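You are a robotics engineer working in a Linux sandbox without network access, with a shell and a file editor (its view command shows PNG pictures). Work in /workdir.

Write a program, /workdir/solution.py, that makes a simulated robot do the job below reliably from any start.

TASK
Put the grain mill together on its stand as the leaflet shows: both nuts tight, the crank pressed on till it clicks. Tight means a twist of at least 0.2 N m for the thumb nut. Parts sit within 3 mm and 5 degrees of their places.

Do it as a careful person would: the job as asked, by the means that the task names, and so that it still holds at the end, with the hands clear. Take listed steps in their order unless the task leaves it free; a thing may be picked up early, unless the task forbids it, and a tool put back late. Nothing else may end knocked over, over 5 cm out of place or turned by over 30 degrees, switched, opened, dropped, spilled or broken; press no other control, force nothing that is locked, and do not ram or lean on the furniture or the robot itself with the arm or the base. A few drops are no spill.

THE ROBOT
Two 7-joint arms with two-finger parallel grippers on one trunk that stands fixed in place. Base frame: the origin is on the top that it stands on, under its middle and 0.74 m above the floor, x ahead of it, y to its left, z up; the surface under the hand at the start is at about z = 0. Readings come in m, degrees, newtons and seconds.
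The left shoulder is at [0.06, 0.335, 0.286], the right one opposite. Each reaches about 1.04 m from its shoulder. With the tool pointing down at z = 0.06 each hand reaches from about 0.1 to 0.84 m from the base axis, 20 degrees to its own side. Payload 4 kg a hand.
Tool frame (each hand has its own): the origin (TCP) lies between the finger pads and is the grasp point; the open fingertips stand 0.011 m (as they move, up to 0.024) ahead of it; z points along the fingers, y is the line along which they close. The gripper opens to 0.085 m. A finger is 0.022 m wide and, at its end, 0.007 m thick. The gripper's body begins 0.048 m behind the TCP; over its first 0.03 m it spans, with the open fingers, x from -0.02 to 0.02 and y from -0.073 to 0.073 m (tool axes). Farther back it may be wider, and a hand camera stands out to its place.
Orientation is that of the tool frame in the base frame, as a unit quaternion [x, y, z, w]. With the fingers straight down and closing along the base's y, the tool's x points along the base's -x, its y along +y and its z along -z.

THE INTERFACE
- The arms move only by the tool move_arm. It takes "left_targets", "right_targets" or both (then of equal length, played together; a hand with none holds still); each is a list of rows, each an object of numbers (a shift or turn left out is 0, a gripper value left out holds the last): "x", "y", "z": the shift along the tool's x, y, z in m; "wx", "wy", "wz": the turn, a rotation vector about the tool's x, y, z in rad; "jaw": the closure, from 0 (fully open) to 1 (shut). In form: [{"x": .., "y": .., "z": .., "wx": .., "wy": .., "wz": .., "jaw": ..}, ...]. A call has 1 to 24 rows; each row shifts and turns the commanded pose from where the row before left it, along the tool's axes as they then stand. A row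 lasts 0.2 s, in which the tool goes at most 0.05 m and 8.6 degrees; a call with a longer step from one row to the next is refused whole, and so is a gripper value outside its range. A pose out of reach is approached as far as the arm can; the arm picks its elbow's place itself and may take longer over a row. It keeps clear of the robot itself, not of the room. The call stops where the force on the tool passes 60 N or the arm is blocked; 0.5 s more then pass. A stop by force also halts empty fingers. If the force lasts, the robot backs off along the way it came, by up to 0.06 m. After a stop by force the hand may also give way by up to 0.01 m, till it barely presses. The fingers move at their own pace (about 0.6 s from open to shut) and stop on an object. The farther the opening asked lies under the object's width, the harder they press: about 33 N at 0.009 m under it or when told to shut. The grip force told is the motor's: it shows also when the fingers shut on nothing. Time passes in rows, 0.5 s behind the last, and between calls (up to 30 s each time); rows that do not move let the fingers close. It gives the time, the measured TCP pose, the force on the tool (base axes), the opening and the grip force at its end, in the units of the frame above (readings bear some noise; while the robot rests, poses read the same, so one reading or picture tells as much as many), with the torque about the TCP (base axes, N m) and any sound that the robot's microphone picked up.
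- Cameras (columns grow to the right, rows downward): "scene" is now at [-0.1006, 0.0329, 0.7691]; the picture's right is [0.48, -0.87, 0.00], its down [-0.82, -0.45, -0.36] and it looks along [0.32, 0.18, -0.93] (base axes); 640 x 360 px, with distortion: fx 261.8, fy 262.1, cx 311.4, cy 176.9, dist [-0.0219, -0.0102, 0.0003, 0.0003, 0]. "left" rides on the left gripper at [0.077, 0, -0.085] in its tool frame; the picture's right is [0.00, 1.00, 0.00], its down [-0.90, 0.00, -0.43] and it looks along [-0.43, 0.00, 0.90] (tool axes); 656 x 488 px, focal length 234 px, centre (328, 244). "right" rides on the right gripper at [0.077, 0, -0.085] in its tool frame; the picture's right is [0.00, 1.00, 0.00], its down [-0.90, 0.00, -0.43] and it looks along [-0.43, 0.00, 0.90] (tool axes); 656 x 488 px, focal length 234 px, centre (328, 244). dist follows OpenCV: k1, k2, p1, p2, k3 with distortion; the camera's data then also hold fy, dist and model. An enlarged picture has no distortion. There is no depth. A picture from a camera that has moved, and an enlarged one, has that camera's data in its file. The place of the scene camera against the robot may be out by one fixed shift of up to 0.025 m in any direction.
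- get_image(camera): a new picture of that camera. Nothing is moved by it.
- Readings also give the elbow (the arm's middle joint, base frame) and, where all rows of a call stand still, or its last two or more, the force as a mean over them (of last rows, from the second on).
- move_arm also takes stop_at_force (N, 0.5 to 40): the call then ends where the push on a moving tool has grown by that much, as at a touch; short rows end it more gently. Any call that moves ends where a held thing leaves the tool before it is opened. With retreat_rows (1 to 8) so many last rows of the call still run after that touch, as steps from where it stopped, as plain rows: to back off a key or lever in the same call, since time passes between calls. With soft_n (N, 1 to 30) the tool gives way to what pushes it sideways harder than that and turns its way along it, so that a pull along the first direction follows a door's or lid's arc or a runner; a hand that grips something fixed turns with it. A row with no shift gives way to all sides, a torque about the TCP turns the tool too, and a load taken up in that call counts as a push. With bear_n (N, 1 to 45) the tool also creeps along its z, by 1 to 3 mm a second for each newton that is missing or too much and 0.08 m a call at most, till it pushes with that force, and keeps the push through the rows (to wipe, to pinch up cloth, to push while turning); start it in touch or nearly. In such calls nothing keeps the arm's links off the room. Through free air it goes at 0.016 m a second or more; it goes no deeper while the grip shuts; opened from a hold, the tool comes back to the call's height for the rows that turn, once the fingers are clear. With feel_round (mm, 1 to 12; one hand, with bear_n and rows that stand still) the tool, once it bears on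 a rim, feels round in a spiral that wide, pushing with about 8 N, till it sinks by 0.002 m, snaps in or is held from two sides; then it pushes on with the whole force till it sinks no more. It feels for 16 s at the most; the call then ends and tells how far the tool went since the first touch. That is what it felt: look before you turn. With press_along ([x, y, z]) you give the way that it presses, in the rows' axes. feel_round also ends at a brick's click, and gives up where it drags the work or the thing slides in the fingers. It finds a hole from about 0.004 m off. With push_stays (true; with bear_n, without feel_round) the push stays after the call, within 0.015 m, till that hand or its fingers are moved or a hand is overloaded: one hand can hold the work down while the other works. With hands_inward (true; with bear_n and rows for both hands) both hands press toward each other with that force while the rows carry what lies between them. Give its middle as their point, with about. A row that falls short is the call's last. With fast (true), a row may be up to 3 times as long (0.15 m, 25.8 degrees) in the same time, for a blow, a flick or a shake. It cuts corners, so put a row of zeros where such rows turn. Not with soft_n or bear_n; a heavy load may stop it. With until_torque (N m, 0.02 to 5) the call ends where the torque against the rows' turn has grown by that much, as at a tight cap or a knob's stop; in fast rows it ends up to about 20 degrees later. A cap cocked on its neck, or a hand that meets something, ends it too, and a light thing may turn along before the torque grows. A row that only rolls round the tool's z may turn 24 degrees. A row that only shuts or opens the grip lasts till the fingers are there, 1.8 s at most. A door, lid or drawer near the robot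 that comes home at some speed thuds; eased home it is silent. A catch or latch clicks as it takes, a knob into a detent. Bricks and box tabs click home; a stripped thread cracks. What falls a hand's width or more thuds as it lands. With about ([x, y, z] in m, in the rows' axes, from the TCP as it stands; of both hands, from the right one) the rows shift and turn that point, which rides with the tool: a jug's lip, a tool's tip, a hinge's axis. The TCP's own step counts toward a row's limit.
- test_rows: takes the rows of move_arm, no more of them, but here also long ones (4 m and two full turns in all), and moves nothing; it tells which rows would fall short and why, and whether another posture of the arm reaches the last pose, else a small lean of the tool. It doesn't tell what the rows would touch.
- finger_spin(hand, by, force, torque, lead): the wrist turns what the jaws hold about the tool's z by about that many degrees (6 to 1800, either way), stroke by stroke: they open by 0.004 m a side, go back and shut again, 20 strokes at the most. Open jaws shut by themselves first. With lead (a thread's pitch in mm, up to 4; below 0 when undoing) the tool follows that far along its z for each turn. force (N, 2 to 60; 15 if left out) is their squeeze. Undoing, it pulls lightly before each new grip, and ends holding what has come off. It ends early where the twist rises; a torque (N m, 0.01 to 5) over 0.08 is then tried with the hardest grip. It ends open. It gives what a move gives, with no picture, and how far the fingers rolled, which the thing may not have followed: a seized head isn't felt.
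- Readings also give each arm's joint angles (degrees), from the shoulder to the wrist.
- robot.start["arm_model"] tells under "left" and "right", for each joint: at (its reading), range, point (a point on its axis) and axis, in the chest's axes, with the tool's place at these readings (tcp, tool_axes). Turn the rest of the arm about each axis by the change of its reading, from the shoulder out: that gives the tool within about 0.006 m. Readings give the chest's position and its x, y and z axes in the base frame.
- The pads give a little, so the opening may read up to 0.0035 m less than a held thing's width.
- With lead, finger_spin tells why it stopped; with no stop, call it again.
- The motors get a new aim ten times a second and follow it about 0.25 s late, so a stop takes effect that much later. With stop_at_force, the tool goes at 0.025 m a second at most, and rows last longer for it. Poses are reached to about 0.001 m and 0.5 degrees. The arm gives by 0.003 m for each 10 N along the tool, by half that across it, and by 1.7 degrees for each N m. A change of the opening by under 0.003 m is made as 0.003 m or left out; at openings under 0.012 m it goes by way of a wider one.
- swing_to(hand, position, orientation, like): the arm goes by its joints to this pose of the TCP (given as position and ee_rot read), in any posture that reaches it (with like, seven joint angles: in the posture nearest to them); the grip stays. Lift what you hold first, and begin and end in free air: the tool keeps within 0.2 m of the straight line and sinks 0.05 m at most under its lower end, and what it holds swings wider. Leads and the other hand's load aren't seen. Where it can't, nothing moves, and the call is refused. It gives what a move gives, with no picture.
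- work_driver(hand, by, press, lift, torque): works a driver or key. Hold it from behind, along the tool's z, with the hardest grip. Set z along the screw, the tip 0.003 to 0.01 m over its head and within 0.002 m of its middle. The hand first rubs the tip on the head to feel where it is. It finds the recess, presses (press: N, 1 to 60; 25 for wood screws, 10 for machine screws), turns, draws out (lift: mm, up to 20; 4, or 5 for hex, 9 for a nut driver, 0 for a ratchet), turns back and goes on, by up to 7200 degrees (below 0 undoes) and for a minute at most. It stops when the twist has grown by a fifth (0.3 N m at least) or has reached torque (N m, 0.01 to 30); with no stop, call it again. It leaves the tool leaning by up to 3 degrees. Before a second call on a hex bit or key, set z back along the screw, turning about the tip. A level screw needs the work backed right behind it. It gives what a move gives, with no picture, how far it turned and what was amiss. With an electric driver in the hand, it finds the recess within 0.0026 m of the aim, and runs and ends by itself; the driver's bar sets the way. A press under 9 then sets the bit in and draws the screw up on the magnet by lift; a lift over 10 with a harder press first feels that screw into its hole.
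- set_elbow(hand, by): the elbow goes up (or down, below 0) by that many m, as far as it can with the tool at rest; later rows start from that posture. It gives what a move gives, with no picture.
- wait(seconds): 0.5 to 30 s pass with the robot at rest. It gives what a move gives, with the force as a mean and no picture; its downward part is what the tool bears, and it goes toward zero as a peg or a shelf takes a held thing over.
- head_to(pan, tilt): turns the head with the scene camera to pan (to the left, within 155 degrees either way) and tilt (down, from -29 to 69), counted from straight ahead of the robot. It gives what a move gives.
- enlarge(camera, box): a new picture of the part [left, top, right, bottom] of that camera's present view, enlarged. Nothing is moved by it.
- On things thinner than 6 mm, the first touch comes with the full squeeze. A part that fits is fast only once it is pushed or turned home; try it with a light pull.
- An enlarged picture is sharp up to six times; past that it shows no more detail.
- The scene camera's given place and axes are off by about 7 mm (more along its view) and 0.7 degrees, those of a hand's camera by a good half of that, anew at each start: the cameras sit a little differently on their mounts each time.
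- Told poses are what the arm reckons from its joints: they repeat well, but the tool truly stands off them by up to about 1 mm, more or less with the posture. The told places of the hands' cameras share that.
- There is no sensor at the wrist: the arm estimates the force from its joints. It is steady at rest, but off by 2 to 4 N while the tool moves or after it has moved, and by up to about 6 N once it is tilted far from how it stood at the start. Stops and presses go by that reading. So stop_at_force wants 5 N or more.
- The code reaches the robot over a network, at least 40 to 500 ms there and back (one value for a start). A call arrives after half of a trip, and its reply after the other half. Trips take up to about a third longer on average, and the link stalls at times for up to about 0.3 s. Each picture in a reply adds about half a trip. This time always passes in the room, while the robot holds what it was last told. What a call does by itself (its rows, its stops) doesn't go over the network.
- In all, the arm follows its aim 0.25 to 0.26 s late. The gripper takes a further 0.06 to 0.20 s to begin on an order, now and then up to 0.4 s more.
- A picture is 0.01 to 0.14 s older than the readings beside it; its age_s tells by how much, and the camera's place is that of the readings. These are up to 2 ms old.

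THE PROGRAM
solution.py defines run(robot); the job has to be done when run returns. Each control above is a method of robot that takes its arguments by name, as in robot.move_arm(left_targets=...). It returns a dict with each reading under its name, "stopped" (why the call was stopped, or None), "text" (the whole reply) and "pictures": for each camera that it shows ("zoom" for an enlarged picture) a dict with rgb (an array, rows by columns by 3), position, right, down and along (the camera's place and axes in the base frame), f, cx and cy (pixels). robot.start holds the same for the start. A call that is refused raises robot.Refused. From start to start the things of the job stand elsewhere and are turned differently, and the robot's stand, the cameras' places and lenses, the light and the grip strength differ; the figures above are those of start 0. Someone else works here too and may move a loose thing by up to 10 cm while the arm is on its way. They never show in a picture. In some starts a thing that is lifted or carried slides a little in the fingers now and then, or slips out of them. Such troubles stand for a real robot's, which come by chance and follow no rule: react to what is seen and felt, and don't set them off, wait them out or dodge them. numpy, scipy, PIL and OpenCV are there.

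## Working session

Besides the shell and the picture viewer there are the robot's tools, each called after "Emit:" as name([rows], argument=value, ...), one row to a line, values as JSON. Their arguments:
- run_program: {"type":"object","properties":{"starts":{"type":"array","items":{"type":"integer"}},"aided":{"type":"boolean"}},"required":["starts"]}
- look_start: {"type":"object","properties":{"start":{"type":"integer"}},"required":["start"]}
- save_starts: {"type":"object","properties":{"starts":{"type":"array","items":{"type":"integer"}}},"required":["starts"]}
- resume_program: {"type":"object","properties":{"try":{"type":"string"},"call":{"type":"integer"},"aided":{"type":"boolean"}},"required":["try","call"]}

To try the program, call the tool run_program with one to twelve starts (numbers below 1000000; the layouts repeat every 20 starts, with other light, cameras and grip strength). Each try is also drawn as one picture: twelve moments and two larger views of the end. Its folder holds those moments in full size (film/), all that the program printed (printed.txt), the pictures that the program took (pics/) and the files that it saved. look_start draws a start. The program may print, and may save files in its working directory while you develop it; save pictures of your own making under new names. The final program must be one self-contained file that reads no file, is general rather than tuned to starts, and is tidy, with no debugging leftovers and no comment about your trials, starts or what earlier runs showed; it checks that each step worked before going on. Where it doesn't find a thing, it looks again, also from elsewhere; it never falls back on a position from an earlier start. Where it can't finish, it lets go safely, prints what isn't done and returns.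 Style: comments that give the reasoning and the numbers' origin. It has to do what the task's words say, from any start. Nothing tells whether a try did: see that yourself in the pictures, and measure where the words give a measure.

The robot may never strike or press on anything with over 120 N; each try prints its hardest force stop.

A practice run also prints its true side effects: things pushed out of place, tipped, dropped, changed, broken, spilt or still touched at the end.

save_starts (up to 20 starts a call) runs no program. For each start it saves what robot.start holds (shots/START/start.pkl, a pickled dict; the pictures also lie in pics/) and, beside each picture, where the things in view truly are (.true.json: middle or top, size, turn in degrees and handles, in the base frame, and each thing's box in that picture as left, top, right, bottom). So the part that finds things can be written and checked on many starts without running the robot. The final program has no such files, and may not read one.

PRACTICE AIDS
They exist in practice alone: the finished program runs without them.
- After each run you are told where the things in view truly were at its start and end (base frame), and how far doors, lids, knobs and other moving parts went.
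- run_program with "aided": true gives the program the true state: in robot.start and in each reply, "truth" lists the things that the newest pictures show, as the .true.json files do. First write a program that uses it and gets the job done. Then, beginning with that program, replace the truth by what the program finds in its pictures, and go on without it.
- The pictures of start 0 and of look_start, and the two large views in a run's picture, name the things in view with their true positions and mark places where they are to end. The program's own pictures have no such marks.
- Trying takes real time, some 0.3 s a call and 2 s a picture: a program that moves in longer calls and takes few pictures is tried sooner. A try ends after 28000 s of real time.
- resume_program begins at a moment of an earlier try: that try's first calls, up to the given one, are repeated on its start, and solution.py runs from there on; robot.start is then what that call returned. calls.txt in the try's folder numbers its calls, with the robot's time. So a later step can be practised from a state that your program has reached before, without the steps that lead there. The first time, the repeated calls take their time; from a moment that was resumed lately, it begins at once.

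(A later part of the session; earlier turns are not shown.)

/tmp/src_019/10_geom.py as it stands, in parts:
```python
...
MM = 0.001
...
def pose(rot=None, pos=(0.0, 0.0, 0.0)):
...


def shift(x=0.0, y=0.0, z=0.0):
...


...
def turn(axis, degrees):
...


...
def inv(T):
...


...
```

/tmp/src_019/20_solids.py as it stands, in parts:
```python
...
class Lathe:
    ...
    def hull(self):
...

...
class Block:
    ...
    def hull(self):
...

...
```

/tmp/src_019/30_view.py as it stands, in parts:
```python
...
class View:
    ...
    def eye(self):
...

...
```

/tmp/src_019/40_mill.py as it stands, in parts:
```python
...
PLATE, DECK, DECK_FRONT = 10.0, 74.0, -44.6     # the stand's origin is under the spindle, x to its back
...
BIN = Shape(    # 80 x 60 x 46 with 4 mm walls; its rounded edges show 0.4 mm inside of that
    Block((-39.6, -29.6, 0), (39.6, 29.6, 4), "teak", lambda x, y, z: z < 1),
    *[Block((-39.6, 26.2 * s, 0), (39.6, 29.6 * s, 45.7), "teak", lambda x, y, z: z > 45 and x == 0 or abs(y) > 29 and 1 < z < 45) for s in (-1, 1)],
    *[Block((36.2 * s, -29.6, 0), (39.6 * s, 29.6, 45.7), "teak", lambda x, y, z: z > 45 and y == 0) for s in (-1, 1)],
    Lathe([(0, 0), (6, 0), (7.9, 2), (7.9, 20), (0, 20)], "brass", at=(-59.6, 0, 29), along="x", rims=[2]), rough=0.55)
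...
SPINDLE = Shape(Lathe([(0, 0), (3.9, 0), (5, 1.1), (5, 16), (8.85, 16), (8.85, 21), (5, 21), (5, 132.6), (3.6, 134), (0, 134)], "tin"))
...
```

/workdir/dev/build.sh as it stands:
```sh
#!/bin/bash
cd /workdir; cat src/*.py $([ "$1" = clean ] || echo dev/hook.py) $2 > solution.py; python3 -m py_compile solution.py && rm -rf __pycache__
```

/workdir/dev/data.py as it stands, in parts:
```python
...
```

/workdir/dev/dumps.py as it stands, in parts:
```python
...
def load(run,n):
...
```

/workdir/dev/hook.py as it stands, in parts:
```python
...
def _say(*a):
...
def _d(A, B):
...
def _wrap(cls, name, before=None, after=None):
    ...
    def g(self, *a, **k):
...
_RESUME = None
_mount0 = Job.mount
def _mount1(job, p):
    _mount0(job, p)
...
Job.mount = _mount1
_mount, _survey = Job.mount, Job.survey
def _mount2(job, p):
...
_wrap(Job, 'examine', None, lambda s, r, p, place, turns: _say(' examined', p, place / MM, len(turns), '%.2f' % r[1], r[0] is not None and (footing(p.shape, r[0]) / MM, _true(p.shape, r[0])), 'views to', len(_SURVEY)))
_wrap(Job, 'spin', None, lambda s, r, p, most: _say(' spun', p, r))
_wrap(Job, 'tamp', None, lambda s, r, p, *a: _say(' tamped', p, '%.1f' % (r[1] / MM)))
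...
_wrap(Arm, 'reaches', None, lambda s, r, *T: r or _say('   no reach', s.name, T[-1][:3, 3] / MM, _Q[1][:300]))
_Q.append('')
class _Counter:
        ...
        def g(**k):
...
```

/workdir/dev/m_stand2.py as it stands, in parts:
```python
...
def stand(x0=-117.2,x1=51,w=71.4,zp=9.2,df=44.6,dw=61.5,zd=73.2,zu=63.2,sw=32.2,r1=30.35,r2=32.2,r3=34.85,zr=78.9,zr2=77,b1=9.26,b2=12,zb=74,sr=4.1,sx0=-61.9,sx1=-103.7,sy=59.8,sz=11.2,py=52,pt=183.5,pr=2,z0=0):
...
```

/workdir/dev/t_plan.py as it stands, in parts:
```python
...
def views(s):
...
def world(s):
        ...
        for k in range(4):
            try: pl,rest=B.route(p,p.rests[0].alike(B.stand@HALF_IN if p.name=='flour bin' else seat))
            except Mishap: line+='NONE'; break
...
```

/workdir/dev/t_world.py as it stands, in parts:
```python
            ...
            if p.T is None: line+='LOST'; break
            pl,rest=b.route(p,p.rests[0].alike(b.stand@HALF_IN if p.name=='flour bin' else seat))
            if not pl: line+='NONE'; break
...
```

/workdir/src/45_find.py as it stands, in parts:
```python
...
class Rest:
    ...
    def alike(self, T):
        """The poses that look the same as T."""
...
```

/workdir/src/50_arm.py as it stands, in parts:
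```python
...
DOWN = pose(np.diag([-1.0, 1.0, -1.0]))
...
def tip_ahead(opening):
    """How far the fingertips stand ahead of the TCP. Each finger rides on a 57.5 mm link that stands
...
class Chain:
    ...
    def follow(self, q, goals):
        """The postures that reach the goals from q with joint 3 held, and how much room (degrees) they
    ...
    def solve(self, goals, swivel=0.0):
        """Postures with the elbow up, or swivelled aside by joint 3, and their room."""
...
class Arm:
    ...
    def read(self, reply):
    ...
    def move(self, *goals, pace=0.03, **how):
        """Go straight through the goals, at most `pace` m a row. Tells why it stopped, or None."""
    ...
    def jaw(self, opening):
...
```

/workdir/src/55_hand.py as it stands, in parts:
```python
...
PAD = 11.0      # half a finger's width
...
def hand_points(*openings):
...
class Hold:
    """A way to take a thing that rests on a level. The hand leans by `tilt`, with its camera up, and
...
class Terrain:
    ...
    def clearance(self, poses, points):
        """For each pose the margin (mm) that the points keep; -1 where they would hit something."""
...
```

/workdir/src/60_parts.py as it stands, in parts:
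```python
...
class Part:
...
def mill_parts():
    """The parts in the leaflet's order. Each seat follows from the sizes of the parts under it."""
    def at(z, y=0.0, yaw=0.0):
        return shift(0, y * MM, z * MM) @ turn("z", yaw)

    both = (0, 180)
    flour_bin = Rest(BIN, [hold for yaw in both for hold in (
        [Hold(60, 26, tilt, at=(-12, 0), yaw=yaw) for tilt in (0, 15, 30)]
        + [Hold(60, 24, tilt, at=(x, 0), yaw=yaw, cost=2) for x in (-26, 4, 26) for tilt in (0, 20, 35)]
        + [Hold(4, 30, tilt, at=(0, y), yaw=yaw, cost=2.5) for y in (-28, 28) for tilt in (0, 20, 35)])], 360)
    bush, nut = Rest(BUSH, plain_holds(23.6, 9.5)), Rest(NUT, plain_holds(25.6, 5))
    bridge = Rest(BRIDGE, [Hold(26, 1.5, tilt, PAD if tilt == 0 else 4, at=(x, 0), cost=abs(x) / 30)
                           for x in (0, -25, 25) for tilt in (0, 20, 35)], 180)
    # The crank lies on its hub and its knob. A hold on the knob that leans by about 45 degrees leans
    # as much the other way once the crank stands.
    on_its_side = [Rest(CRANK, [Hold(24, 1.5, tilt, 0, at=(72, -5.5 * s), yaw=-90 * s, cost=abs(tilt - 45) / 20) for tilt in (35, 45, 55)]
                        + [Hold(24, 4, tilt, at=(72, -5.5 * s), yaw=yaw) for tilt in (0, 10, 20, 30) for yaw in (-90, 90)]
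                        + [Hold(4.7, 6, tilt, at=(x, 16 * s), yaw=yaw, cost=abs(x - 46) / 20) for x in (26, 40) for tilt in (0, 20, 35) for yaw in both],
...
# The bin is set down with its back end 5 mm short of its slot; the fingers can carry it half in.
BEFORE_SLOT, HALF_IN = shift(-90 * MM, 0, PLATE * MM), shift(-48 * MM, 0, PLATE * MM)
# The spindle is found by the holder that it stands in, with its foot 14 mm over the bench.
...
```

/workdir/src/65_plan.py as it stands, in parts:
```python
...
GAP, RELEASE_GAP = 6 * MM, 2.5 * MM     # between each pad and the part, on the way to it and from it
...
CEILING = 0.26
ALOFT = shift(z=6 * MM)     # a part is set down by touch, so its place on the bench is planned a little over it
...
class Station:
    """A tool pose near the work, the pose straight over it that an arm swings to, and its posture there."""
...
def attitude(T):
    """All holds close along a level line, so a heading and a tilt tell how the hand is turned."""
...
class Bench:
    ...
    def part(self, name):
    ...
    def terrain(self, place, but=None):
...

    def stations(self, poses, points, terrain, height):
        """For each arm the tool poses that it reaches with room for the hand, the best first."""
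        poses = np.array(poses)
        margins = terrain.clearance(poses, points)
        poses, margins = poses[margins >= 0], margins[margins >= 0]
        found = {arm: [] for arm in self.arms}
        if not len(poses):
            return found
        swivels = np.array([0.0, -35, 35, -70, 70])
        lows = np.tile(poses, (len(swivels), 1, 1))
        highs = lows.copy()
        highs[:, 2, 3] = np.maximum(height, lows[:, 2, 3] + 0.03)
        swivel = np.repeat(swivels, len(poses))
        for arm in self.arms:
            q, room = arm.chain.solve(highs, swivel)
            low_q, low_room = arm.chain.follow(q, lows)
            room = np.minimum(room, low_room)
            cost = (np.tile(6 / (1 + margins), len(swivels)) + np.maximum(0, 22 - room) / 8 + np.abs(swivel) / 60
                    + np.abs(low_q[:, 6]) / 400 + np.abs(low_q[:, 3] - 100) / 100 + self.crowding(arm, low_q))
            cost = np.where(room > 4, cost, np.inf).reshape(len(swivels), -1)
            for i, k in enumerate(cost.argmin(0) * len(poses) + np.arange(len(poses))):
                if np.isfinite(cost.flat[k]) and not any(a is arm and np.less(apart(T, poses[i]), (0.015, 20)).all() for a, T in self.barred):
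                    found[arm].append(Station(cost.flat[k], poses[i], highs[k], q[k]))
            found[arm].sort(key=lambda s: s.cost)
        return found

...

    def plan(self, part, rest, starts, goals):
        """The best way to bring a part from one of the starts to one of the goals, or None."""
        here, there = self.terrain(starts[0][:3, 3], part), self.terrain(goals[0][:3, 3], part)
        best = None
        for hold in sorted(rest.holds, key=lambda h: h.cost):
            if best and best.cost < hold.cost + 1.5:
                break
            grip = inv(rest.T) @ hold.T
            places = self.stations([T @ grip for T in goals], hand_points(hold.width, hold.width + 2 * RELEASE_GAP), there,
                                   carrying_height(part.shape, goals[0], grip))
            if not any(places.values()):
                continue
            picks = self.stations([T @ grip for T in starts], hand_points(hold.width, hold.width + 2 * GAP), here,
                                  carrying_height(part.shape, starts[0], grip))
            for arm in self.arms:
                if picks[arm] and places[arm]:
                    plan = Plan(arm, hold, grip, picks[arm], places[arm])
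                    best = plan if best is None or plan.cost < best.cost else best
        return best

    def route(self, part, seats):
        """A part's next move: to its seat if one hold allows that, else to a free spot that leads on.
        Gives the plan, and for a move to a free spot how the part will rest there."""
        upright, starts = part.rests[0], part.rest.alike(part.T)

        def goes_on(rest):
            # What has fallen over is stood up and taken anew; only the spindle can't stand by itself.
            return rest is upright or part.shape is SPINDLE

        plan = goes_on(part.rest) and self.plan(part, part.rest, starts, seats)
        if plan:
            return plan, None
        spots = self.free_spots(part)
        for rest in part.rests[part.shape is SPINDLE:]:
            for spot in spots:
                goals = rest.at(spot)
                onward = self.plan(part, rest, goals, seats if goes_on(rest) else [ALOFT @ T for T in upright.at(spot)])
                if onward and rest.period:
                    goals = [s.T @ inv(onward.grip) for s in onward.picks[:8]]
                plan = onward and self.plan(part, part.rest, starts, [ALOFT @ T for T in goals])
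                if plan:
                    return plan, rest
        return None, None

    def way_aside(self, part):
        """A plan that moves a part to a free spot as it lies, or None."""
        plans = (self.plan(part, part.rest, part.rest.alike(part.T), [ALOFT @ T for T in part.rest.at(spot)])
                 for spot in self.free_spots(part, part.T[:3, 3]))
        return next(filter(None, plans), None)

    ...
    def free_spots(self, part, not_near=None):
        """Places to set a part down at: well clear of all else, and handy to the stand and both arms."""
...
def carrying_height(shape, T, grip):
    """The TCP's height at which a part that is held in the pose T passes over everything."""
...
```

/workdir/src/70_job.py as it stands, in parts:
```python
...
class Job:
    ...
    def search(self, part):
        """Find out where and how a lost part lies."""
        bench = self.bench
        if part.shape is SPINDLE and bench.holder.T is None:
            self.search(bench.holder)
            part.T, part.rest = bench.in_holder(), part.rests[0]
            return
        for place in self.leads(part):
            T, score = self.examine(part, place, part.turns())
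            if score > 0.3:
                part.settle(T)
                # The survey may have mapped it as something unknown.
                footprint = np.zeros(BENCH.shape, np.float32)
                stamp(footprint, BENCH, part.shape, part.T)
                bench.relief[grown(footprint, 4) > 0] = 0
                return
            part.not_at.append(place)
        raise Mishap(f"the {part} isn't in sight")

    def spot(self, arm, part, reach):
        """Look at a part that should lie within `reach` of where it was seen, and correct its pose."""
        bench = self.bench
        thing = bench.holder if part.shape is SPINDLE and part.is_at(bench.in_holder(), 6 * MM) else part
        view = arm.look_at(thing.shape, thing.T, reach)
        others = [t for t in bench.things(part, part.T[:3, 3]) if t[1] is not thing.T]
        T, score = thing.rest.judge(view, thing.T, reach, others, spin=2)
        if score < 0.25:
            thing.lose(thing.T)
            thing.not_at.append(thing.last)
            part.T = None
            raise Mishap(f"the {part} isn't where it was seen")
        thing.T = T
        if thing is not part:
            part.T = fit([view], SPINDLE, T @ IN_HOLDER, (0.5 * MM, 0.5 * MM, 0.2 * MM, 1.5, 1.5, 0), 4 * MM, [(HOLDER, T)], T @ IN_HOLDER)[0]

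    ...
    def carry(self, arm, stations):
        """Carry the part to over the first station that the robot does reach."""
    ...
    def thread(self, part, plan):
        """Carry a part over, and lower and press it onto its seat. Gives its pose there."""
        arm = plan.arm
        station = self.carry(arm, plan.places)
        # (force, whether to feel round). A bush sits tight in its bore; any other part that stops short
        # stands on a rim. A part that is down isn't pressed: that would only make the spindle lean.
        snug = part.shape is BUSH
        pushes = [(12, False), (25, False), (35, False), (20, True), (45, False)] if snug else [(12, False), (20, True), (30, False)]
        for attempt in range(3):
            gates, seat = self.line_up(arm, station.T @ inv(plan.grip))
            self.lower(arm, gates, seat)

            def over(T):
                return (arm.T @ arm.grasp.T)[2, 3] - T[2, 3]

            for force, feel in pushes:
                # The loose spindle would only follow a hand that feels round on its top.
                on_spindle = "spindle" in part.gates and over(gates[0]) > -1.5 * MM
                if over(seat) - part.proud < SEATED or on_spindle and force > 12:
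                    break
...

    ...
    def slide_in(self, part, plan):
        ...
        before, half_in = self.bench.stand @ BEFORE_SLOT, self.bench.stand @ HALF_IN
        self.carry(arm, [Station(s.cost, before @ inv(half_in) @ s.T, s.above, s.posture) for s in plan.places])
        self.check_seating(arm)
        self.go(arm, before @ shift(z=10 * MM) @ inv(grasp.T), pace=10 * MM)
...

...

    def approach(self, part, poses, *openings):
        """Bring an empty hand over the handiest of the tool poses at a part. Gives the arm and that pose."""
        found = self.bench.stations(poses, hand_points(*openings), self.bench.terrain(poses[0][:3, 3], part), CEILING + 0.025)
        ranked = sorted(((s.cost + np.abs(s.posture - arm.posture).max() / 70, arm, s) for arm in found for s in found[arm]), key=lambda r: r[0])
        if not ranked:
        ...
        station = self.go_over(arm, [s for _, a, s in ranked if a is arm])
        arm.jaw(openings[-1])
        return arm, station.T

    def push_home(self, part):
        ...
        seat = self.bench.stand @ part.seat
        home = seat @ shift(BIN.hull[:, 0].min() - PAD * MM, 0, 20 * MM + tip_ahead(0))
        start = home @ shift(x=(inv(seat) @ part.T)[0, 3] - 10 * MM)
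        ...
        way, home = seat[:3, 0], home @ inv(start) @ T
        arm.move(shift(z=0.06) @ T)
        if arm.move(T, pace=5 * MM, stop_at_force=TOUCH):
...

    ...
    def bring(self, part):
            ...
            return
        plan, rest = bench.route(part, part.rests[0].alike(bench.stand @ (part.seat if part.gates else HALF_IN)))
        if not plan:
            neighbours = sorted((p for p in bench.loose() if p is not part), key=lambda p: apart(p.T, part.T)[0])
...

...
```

```bash
cd /workdir; export OMP_NUM_THREADS=1; cat > /tmp/t7.py <<'E'
exec(open('/workdir/dev/t_plan.py').read().split("\nif __name__")[0])
np.set_printoptions(precision=0)
b=world(19); p=b.parts[0]; print(b.arms[1].chain.low,b.arms[1].chain.high, [np.linalg.norm(b.arms[1].chain.points[i]-b.arms[1].chain.points[j])/MM for i,j in ((1,3),(3,5))], np.linalg.norm(b.arms[1].chain.points[5]-b.arms[1].chain.tool[:3,3])/MM)
for goal in (b.stand@HALF_IN,b.stand@BEFORE_SLOT):
  for h in [Hold(60,24,t,at=(-26,0),yaw=y) for t,y in ((0,0),(0,180),(20,180),(-15,180))]:
    T=goal@h.T; H=T.copy(); H[2,3]=0.31
    for a in b.arms:
        sw=np.array([0.,-35,35,-70,70]); q,r=a.chain.solve(np.array([H]*5),sw); q2,r2=a.chain.follow(q,np.array([T]*5))
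        print(np.round(attitude(h.T)),a.name,r,r2,q2[0],q[0])
E
python3 /tmp/t7.py
```

```text
[-175. -126. -175.    2. -175. -117. -175.] [175. 126. 175. 145. 175. 117. 175.] [np.float64(420.8533592594931), np.float64(314.47201783306565)] 309.50040387695776
[ 0. -0.] left [-1. -1. -1. -1. -1.] [-34. -35.  -1. -36. -33.] [ 70.  91.   0. -16.   0. 105. 110.] [ 70.  66.   0.  -3.   0. 115. 110.]
[ 0. -0.] right [ 0.  9.  0. -1. -1.] [  0. -54. -62.   4.   1.] [  -5.   24.    0.  143.    0.   13. -175.] [  -5.   -8.    0.  113.   -0.   75. -175.]
[-180.   -0.] left [-1. -1. -1. -1. -1.] [-34. -35.  -1. -36. -33.] [ 70.  91.   0. -16.   0. 105. -70.] [ 70.  66.   0.  -3.   0. 115. -70.]
[-180.   -0.] right [32. 33. 31. -1. -1.] [2. 3. 1. 4. 1.] [ -5.  24.   0. 143.   0.  13.   5.] [ -5.  -8.   0. 113.  -0.  75.   5.]
[-180.   20.] left [-1. -1. -1. -1. -1.] [-56. -57.  21. -58. -54.] [ 79. 101.   0. -38.  21. 111. -70.] [ 79.  70.   0. -11.  21. 115. -69.]
[-180.   20.] right [18. -1. -1. -1. -1.] [-19. -18. -20. -18. -21.] [-10.  29.   0. 164.   6. -33.   4.] [-10. -24.   0. 127.  -4.  58.  11.]
[-180.  -15.] left [-1. -1. -1. -1. -1.] [-1. -1. -1. -1. -1.] [ 64.  84.   0.   2. -13. 100. -65.] [ 64.  67.   0.  -2. -13. 119. -69.]
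[-180.  -15.] right [30. 30. 30. 29. 30.] [17. 18. 16. 18. 15.] [ -4.  32.   0. 128.   2.  35.   2.] [ -4.   4.   0. 104.   1.  87.   4.]
[ 0. -0.] left [-1. -1. -1. -1. -1.] [-45. -46.  10. -47. -44.] [ 73.  95.   0. -27.   0. 112. 107.] [ 73.  66.   0.  -2.   0. 116. 107.]
[ 0. -0.] right [ 1. 21. 10. -1. -1.] [ -5. -66. -76.  -3.  -6.] [  -6.   23.    0.  150.    0.    8. -174.] [  -6.  -14.    0.  118.   -0.   76. -174.]
[-180.   -0.] left [-1. -1. -1. -1. -1.] [-45. -46.  10. -47. -44.] [ 73.  95.   0. -27.   0. 112. -73.] [ 73.  66.   0.  -2.   0. 116. -73.]
[-180.   -0.] right [27. 28. 26. -1. -1.] [-5. -4. -6. -3. -6.] [ -6.  23.   0. 150.   0.   8.   6.] [ -6. -14.   0. 118.  -0.  76.   6.]
[-180.   20.] left [-1. -1. -1. -1. -1.] [-59.  22. -58. -61. -58.] [ 82. 102.   0. -41.  22. 114. -72.] [ 82.  75.   0. -22.  22. 122. -70.]
[-180.   20.] right [16. -1. -1. -1. -1.] [-30. -30. -31. -29. -32.] [-14.  43.   0. 175.   5. -58.  10.] [-14. -31.   0. 129.  -5.  63.  15.]
[-180.  -15.] left [-1. -1. -1. -1. -1.] [-1. -1. -1. -1. -1.] [ 67.  88.   0.  -6. -14. 104. -69.] [ 67.  67.   0.  -2. -14. 119. -73.]
[-180.  -15.] right [30. 30. 30. 30. 29.] [ 9. 10.  8. 11.  8.] [ -5.  29.   0. 136.   2.  30.   2.] [ -5.  -2.   0. 110.   1.  87.   4.]
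```

```bash
cd /workdir; export OMP_NUM_THREADS=1; cat > /tmp/e3.py <<'E'
import sys; sys.path.insert(0,'/workdir/dev'); from ed import ed
ed('65_plan.py',('    def stations(self, poses','        found = {arm: [] for arm in self.arms}'),'''    def stations(self, poses, points, terrain, height, strokes=()):
        """For each arm the tool poses that it reaches with room for the hand, the best first.
        strokes: shifts that the hand has to be able to make from there."""
        poses = np.array(poses)
        margins = np.min([terrain.clearance(S @ poses, points) for S in (np.eye(4), *strokes)], axis=0)
        poses, margins = poses[margins >= 0], margins[margins >= 0]
''','''            room = np.minimum(room, low_room)
''','''            room = np.min([room, low_room] + [arm.chain.follow(low_q, S @ lows)[1] for S in strokes], axis=0)
''','''    def plan(self, part, rest, starts, goals):
''','''    def plan(self, part, rest, starts, goals, strokes=()):
''','''                                   carrying_height(part.shape, goals[0], grip))
            if not any''','''                                   carrying_height(part.shape, goals[0], grip), strokes)
            if not any''',
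('    def route(self, part, seats):','    def way_aside'),'''    def route(self, part):
        """A part's next move: to its seat if one hold allows that, else to a free spot that leads on.
        Gives the plan, and for a move to a free spot how the part will rest there."""
        upright, starts = part.rests[0], part.rest.alike(part.T)
        seats, strokes = upright.alike(self.stand @ part.seat), []
        if part.shape is BIN:
            seats, strokes = [self.stand @ BEFORE_SLOT], [self.stand @ HALF_IN @ inv(self.stand @ BEFORE_SLOT)]

        def goes_on(rest):
            # What has fallen over is stood up and taken anew; only the spindle can't stand by itself.
            return rest is upright or part.shape is SPINDLE

        plan = goes_on(part.rest) and self.plan(part, part.rest, starts, seats, strokes)
        if plan:
            return plan, None
        spots = self.free_spots(part)
        for rest in part.rests[part.shape is SPINDLE:]:
            for spot in spots:
                goals = rest.at(spot)
                onward = self.plan(part, rest, goals, seats if goes_on(rest) else [ALOFT @ T for T in upright.at(spot)], strokes)
                if onward and rest.period:
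                    goals = [s.T @ inv(onward.grip) for s in onward.picks[:8]]
                plan = onward and self.plan(part, part.rest, starts, [ALOFT @ T for T in goals])
                if plan:
                    return plan, rest
        return None, None

''')
ed('60_parts.py','''        + [Hold(60, 24, tilt, at=(x, 0), yaw=yaw, cost=2) for x in (-26, 4, 26) for tilt in (0, 20, 35)]
''','''        + [Hold(60, 24, tilt, at=(x, 0), yaw=yaw, cost=2) for x in (-26, 4, 26) for tilt in (-20, -12, 0, 12, 20, 35)]
''','shift(-48 * MM, 0, PLATE * MM)','shift(-56 * MM, 0, PLATE * MM)')
ed('70_job.py','''        self.carry(arm, [Station(s.cost, before @ inv(half_in) @ s.T, s.above, s.posture) for s in plan.places])
''','''        self.carry(arm, plan.places)
''','''        plan, rest = bench.route(part, part.rests[0].alike(bench.stand @ (part.seat if part.gates else HALF_IN)))
''','''        plan, rest = bench.route(part)
''',('    def approach(self, part','        ranked = sorted('),'''    def approach(self, part, poses, opening, strokes=()):
        """Bring an empty hand over the handiest of the tool poses at a part. Gives the arm and that pose."""
        found = self.bench.stations(poses, hand_points(opening), self.bench.terrain(poses[0][:3, 3], part), CEILING + 0.025, strokes)
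''','        arm.jaw(openings[-1])\n','        arm.jaw(opening)\n',
('        home = seat @ shift(BIN.hull[:, 0].min() - PAD * MM','        arm.move(shift(z=0.06) @ T)'),'''        way, length = seat[:3, 0], 10 * MM - (inv(seat) @ part.T)[0, 3]
        start = seat @ shift(BIN.hull[:, 0].min() - PAD * MM - length, 0, 29 * MM)
        # The tips reach 9 mm past the knob's middle. Close to its own column an arm needs to lean the hand aside.
        poses = [start @ turn("x", aside) @ turn("z", yaw) @ DOWN @ shift(z=9 * MM - tip_ahead(0)) for aside in (0, -20, 20, -40, 40) for yaw in (0, 180)]
        arm, T = self.approach(part, poses, 0, [shift(*length * way)])
        home = shift(*length * way) @ T
''','if score < 0.25:','if score < 0.18:','if score > 0.3:\n                part.settle','if score > 0.25:\n                part.settle')
ed('dev/t_plan.py',"B.route(p,p.rests[0].alike(B.stand@HALF_IN if p.name=='flour bin' else seat))","B.route(p)")
ed('dev/t_world.py',"b.route(p,p.rests[0].alike(b.stand@HALF_IN if p.name=='flour bin' else seat))","b.route(p)")
E
python3 /tmp/e3.py; cat > /tmp/t7.py <<'E'
exec(open('/workdir/dev/t_plan.py').read().split("\nif __name__")[0])
b=world(19); p=b.parts[0]; pl,rest=b.route(p); print(pl.arm.name,attitude(pl.hold.T),pl.hold.frame[0,3],pl.picks[0].cost,pl.places[0].cost,rest)
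b.relief*=0
for q in b.parts[1:]+[b.holder]: q.T=None
for x in (0.33,0.38):
  for y in (0,0.05,0.15,0.25,0.3,0.35,0.4):
    b.stand=shift(x,-y); g=b.stand@BEFORE_SLOT; there=b.terrain(g[:3,3],p); S=[b.stand@HALF_IN@inv(g)]; out=[]
    for h in p.rest.holds:
        s=b.stations([g@h.T],hand_points(h.width,h.width+2*RELEASE_GAP),there,0.31,S)
        out+=[(round(float(v[0].cost+h.cost),1),f"{a.name[0]}{attitude(h.T)[0]:.0f}/{attitude(h.T)[1]:.0f}/{h.frame[0,3]/MM:.0f}") for a,v in s.items() if v]
    seat=b.stand@p.seat; L=66*MM; start=seat@shift(BIN.hull[:,0].min()-PAD*MM-L,0,29*MM); res=[]
    for aside in (0,-20,20,-40,40):
        for yaw in (0,180):
            s=b.stations([start@turn('x',aside)@turn('z',yaw)@DOWN@shift(z=9*MM-tip_ahead(0))],hand_points(0),there,0.285,[shift(L)])
            res+=[(round(float(v[0].cost),1),f"{a.name[0]}{yaw}/{aside}") for a,v in s.items() if v]
    print(x,y,len(out),sorted(out)[:3],'|',len(res),sorted(res)[:3])
E
python3 /tmp/t7.py | tr -d "'"
```

```text
left (np.float64(0.0), np.float64(29.999999999999996)) -0.012 3.854398151857119 0.8421240590456242 <__main__.Rest object at 0x7fd6c8bf9d10>
0.33 0 36 [(1.6, l-180/15/-12), (1.6, r-180/15/-12), (2.4, l-180/-0/-12)] | 10 [(1.5, l0/20), (1.5, r0/-20), (1.6, l180/0)]
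0.33 0.05 35 [(1.2, l-180/15/-12), (2.3, l-180/-0/-12), (2.4, l0/-0/-12)] | 8 [(1.5, l0/20), (1.5, l180/0), (1.6, l0/0)]
0.33 0.15 23 [(1.0, l-180/15/-12), (2.0, l-180/30/-12), (2.3, l-180/-0/-12)] | 7 [(1.4, l180/0), (1.5, l0/0), (1.9, r0/-40)]
0.33 0.25 15 [(2.5, l-180/-0/-12), (3.2, l-180/-0/-26), (4.1, l-180/15/-12)] | 5 [(2.7, l180/0), (2.8, r0/-40), (3.6, l0/-40)]
0.33 0.3 1 [(10.8, r-180/-20/-26)] | 4 [(3.9, r0/-40), (5.1, l180/0), (5.3, l0/-40)]
0.33 0.35 1 [(10.8, r-180/-20/-26)] | 1 [(4.7, r0/40)]
0.33 0.4 2 [(7.7, r0/20/-26), (10.6, r-180/-20/-26)] | 1 [(3.0, r0/40)]
0.38 0 38 [(1.6, l-180/15/-12), (1.6, r-180/15/-12), (2.3, l-180/-0/-12)] | 10 [(1.5, l0/20), (1.5, l180/0), (1.5, r0/-20)]
0.38 0.05 37 [(1.1, l-180/15/-12), (1.6, l-180/30/-12), (2.2, l-180/-0/-12)] | 8 [(1.5, l180/0), (1.6, l0/0), (1.6, r0/-20)]
0.38 0.15 27 [(1.0, l-180/15/-12), (1.6, l-180/30/-12), (2.3, l-180/-0/-12)] | 9 [(1.5, l180/0), (1.6, l0/0), (1.9, r0/-40)]
0.38 0.25 18 [(2.2, l-180/15/-12), (3.3, l-180/-0/-12), (3.5, l-180/-0/-26)] | 6 [(1.7, l180/0), (2.2, r0/-40), (2.6, l0/-40)]
0.38 0.3 7 [(5.2, l-180/15/-12), (6.4, r-180/-12/-26), (7.4, r0/20/-26)] | 3 [(3.2, r0/-40), (3.9, l0/-20), (4.0, l0/-40)]
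0.38 0.35 2 [(6.5, r-180/-12/-26), (9.6, r-180/-20/-26)] | 4 [(3.4, r0/40), (4.5, r0/-40), (4.7, l0/-20)]
0.38 0.4 4 [(6.2, r0/12/-26), (6.3, r-180/-12/-26), (7.1, r0/20/-26)] | 4 [(2.4, r0/40), (4.7, r0/20), (5.6, l0/-40)]
```

```bash
cd /workdir; export OMP_NUM_THREADS=1; cat > /tmp/e4.py <<'E'
import sys; sys.path.insert(0,'/workdir/dev'); from ed import ed
ed('dev/hook.py',('_mount0 = Job.mount\n','_mount, _survey'),'',
"_say(' spun', p, r))","_say(' spun', p, r, [(t.get('turn'), round(t['centre'][2] / MM, 2)) for t in _TRUTH[0] if t['name'] == 'thumb nut' and np.linalg.norm(p.T[:2, 3] - t['centre'][:2]) < 0.01]))",
"_Q.append('')","_wrap(Arm, 'move', None, lambda s, r, *T, **k: r == 'it fell short' and _say('   SHORT', s.name, _d(T[-1], s.T), '/'.join(_IN[1:]), _Q[1][:200]))\n_Q.append('')")
E
python3 /tmp/e4.py; python3 - <<'E'
import pickle
L=pickle.load(open('/workdir/runs/019_start9/views.pkl','rb')); print([t for t in L[-1]['truth'] if t['name']=='thumb nut'][:1])
E
dev/build.sh; rm -rf /tmp/src_020; cp -r src /tmp/src_020
```

```text
[{'name': 'thumb nut', 'centre': [0.38, -0.002, 0.175], 'size': [0.026, 0.026, 0.014], 'yaw': 156.0, 'tilt': 0, 'foot_top_z': [0.168, 0.182]}]
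```

```bash
cd /workdir; sed -i "s/t.get('turn')/t.get('yaw')/" dev/hook.py; dev/build.sh
```

```text
(no output)
```

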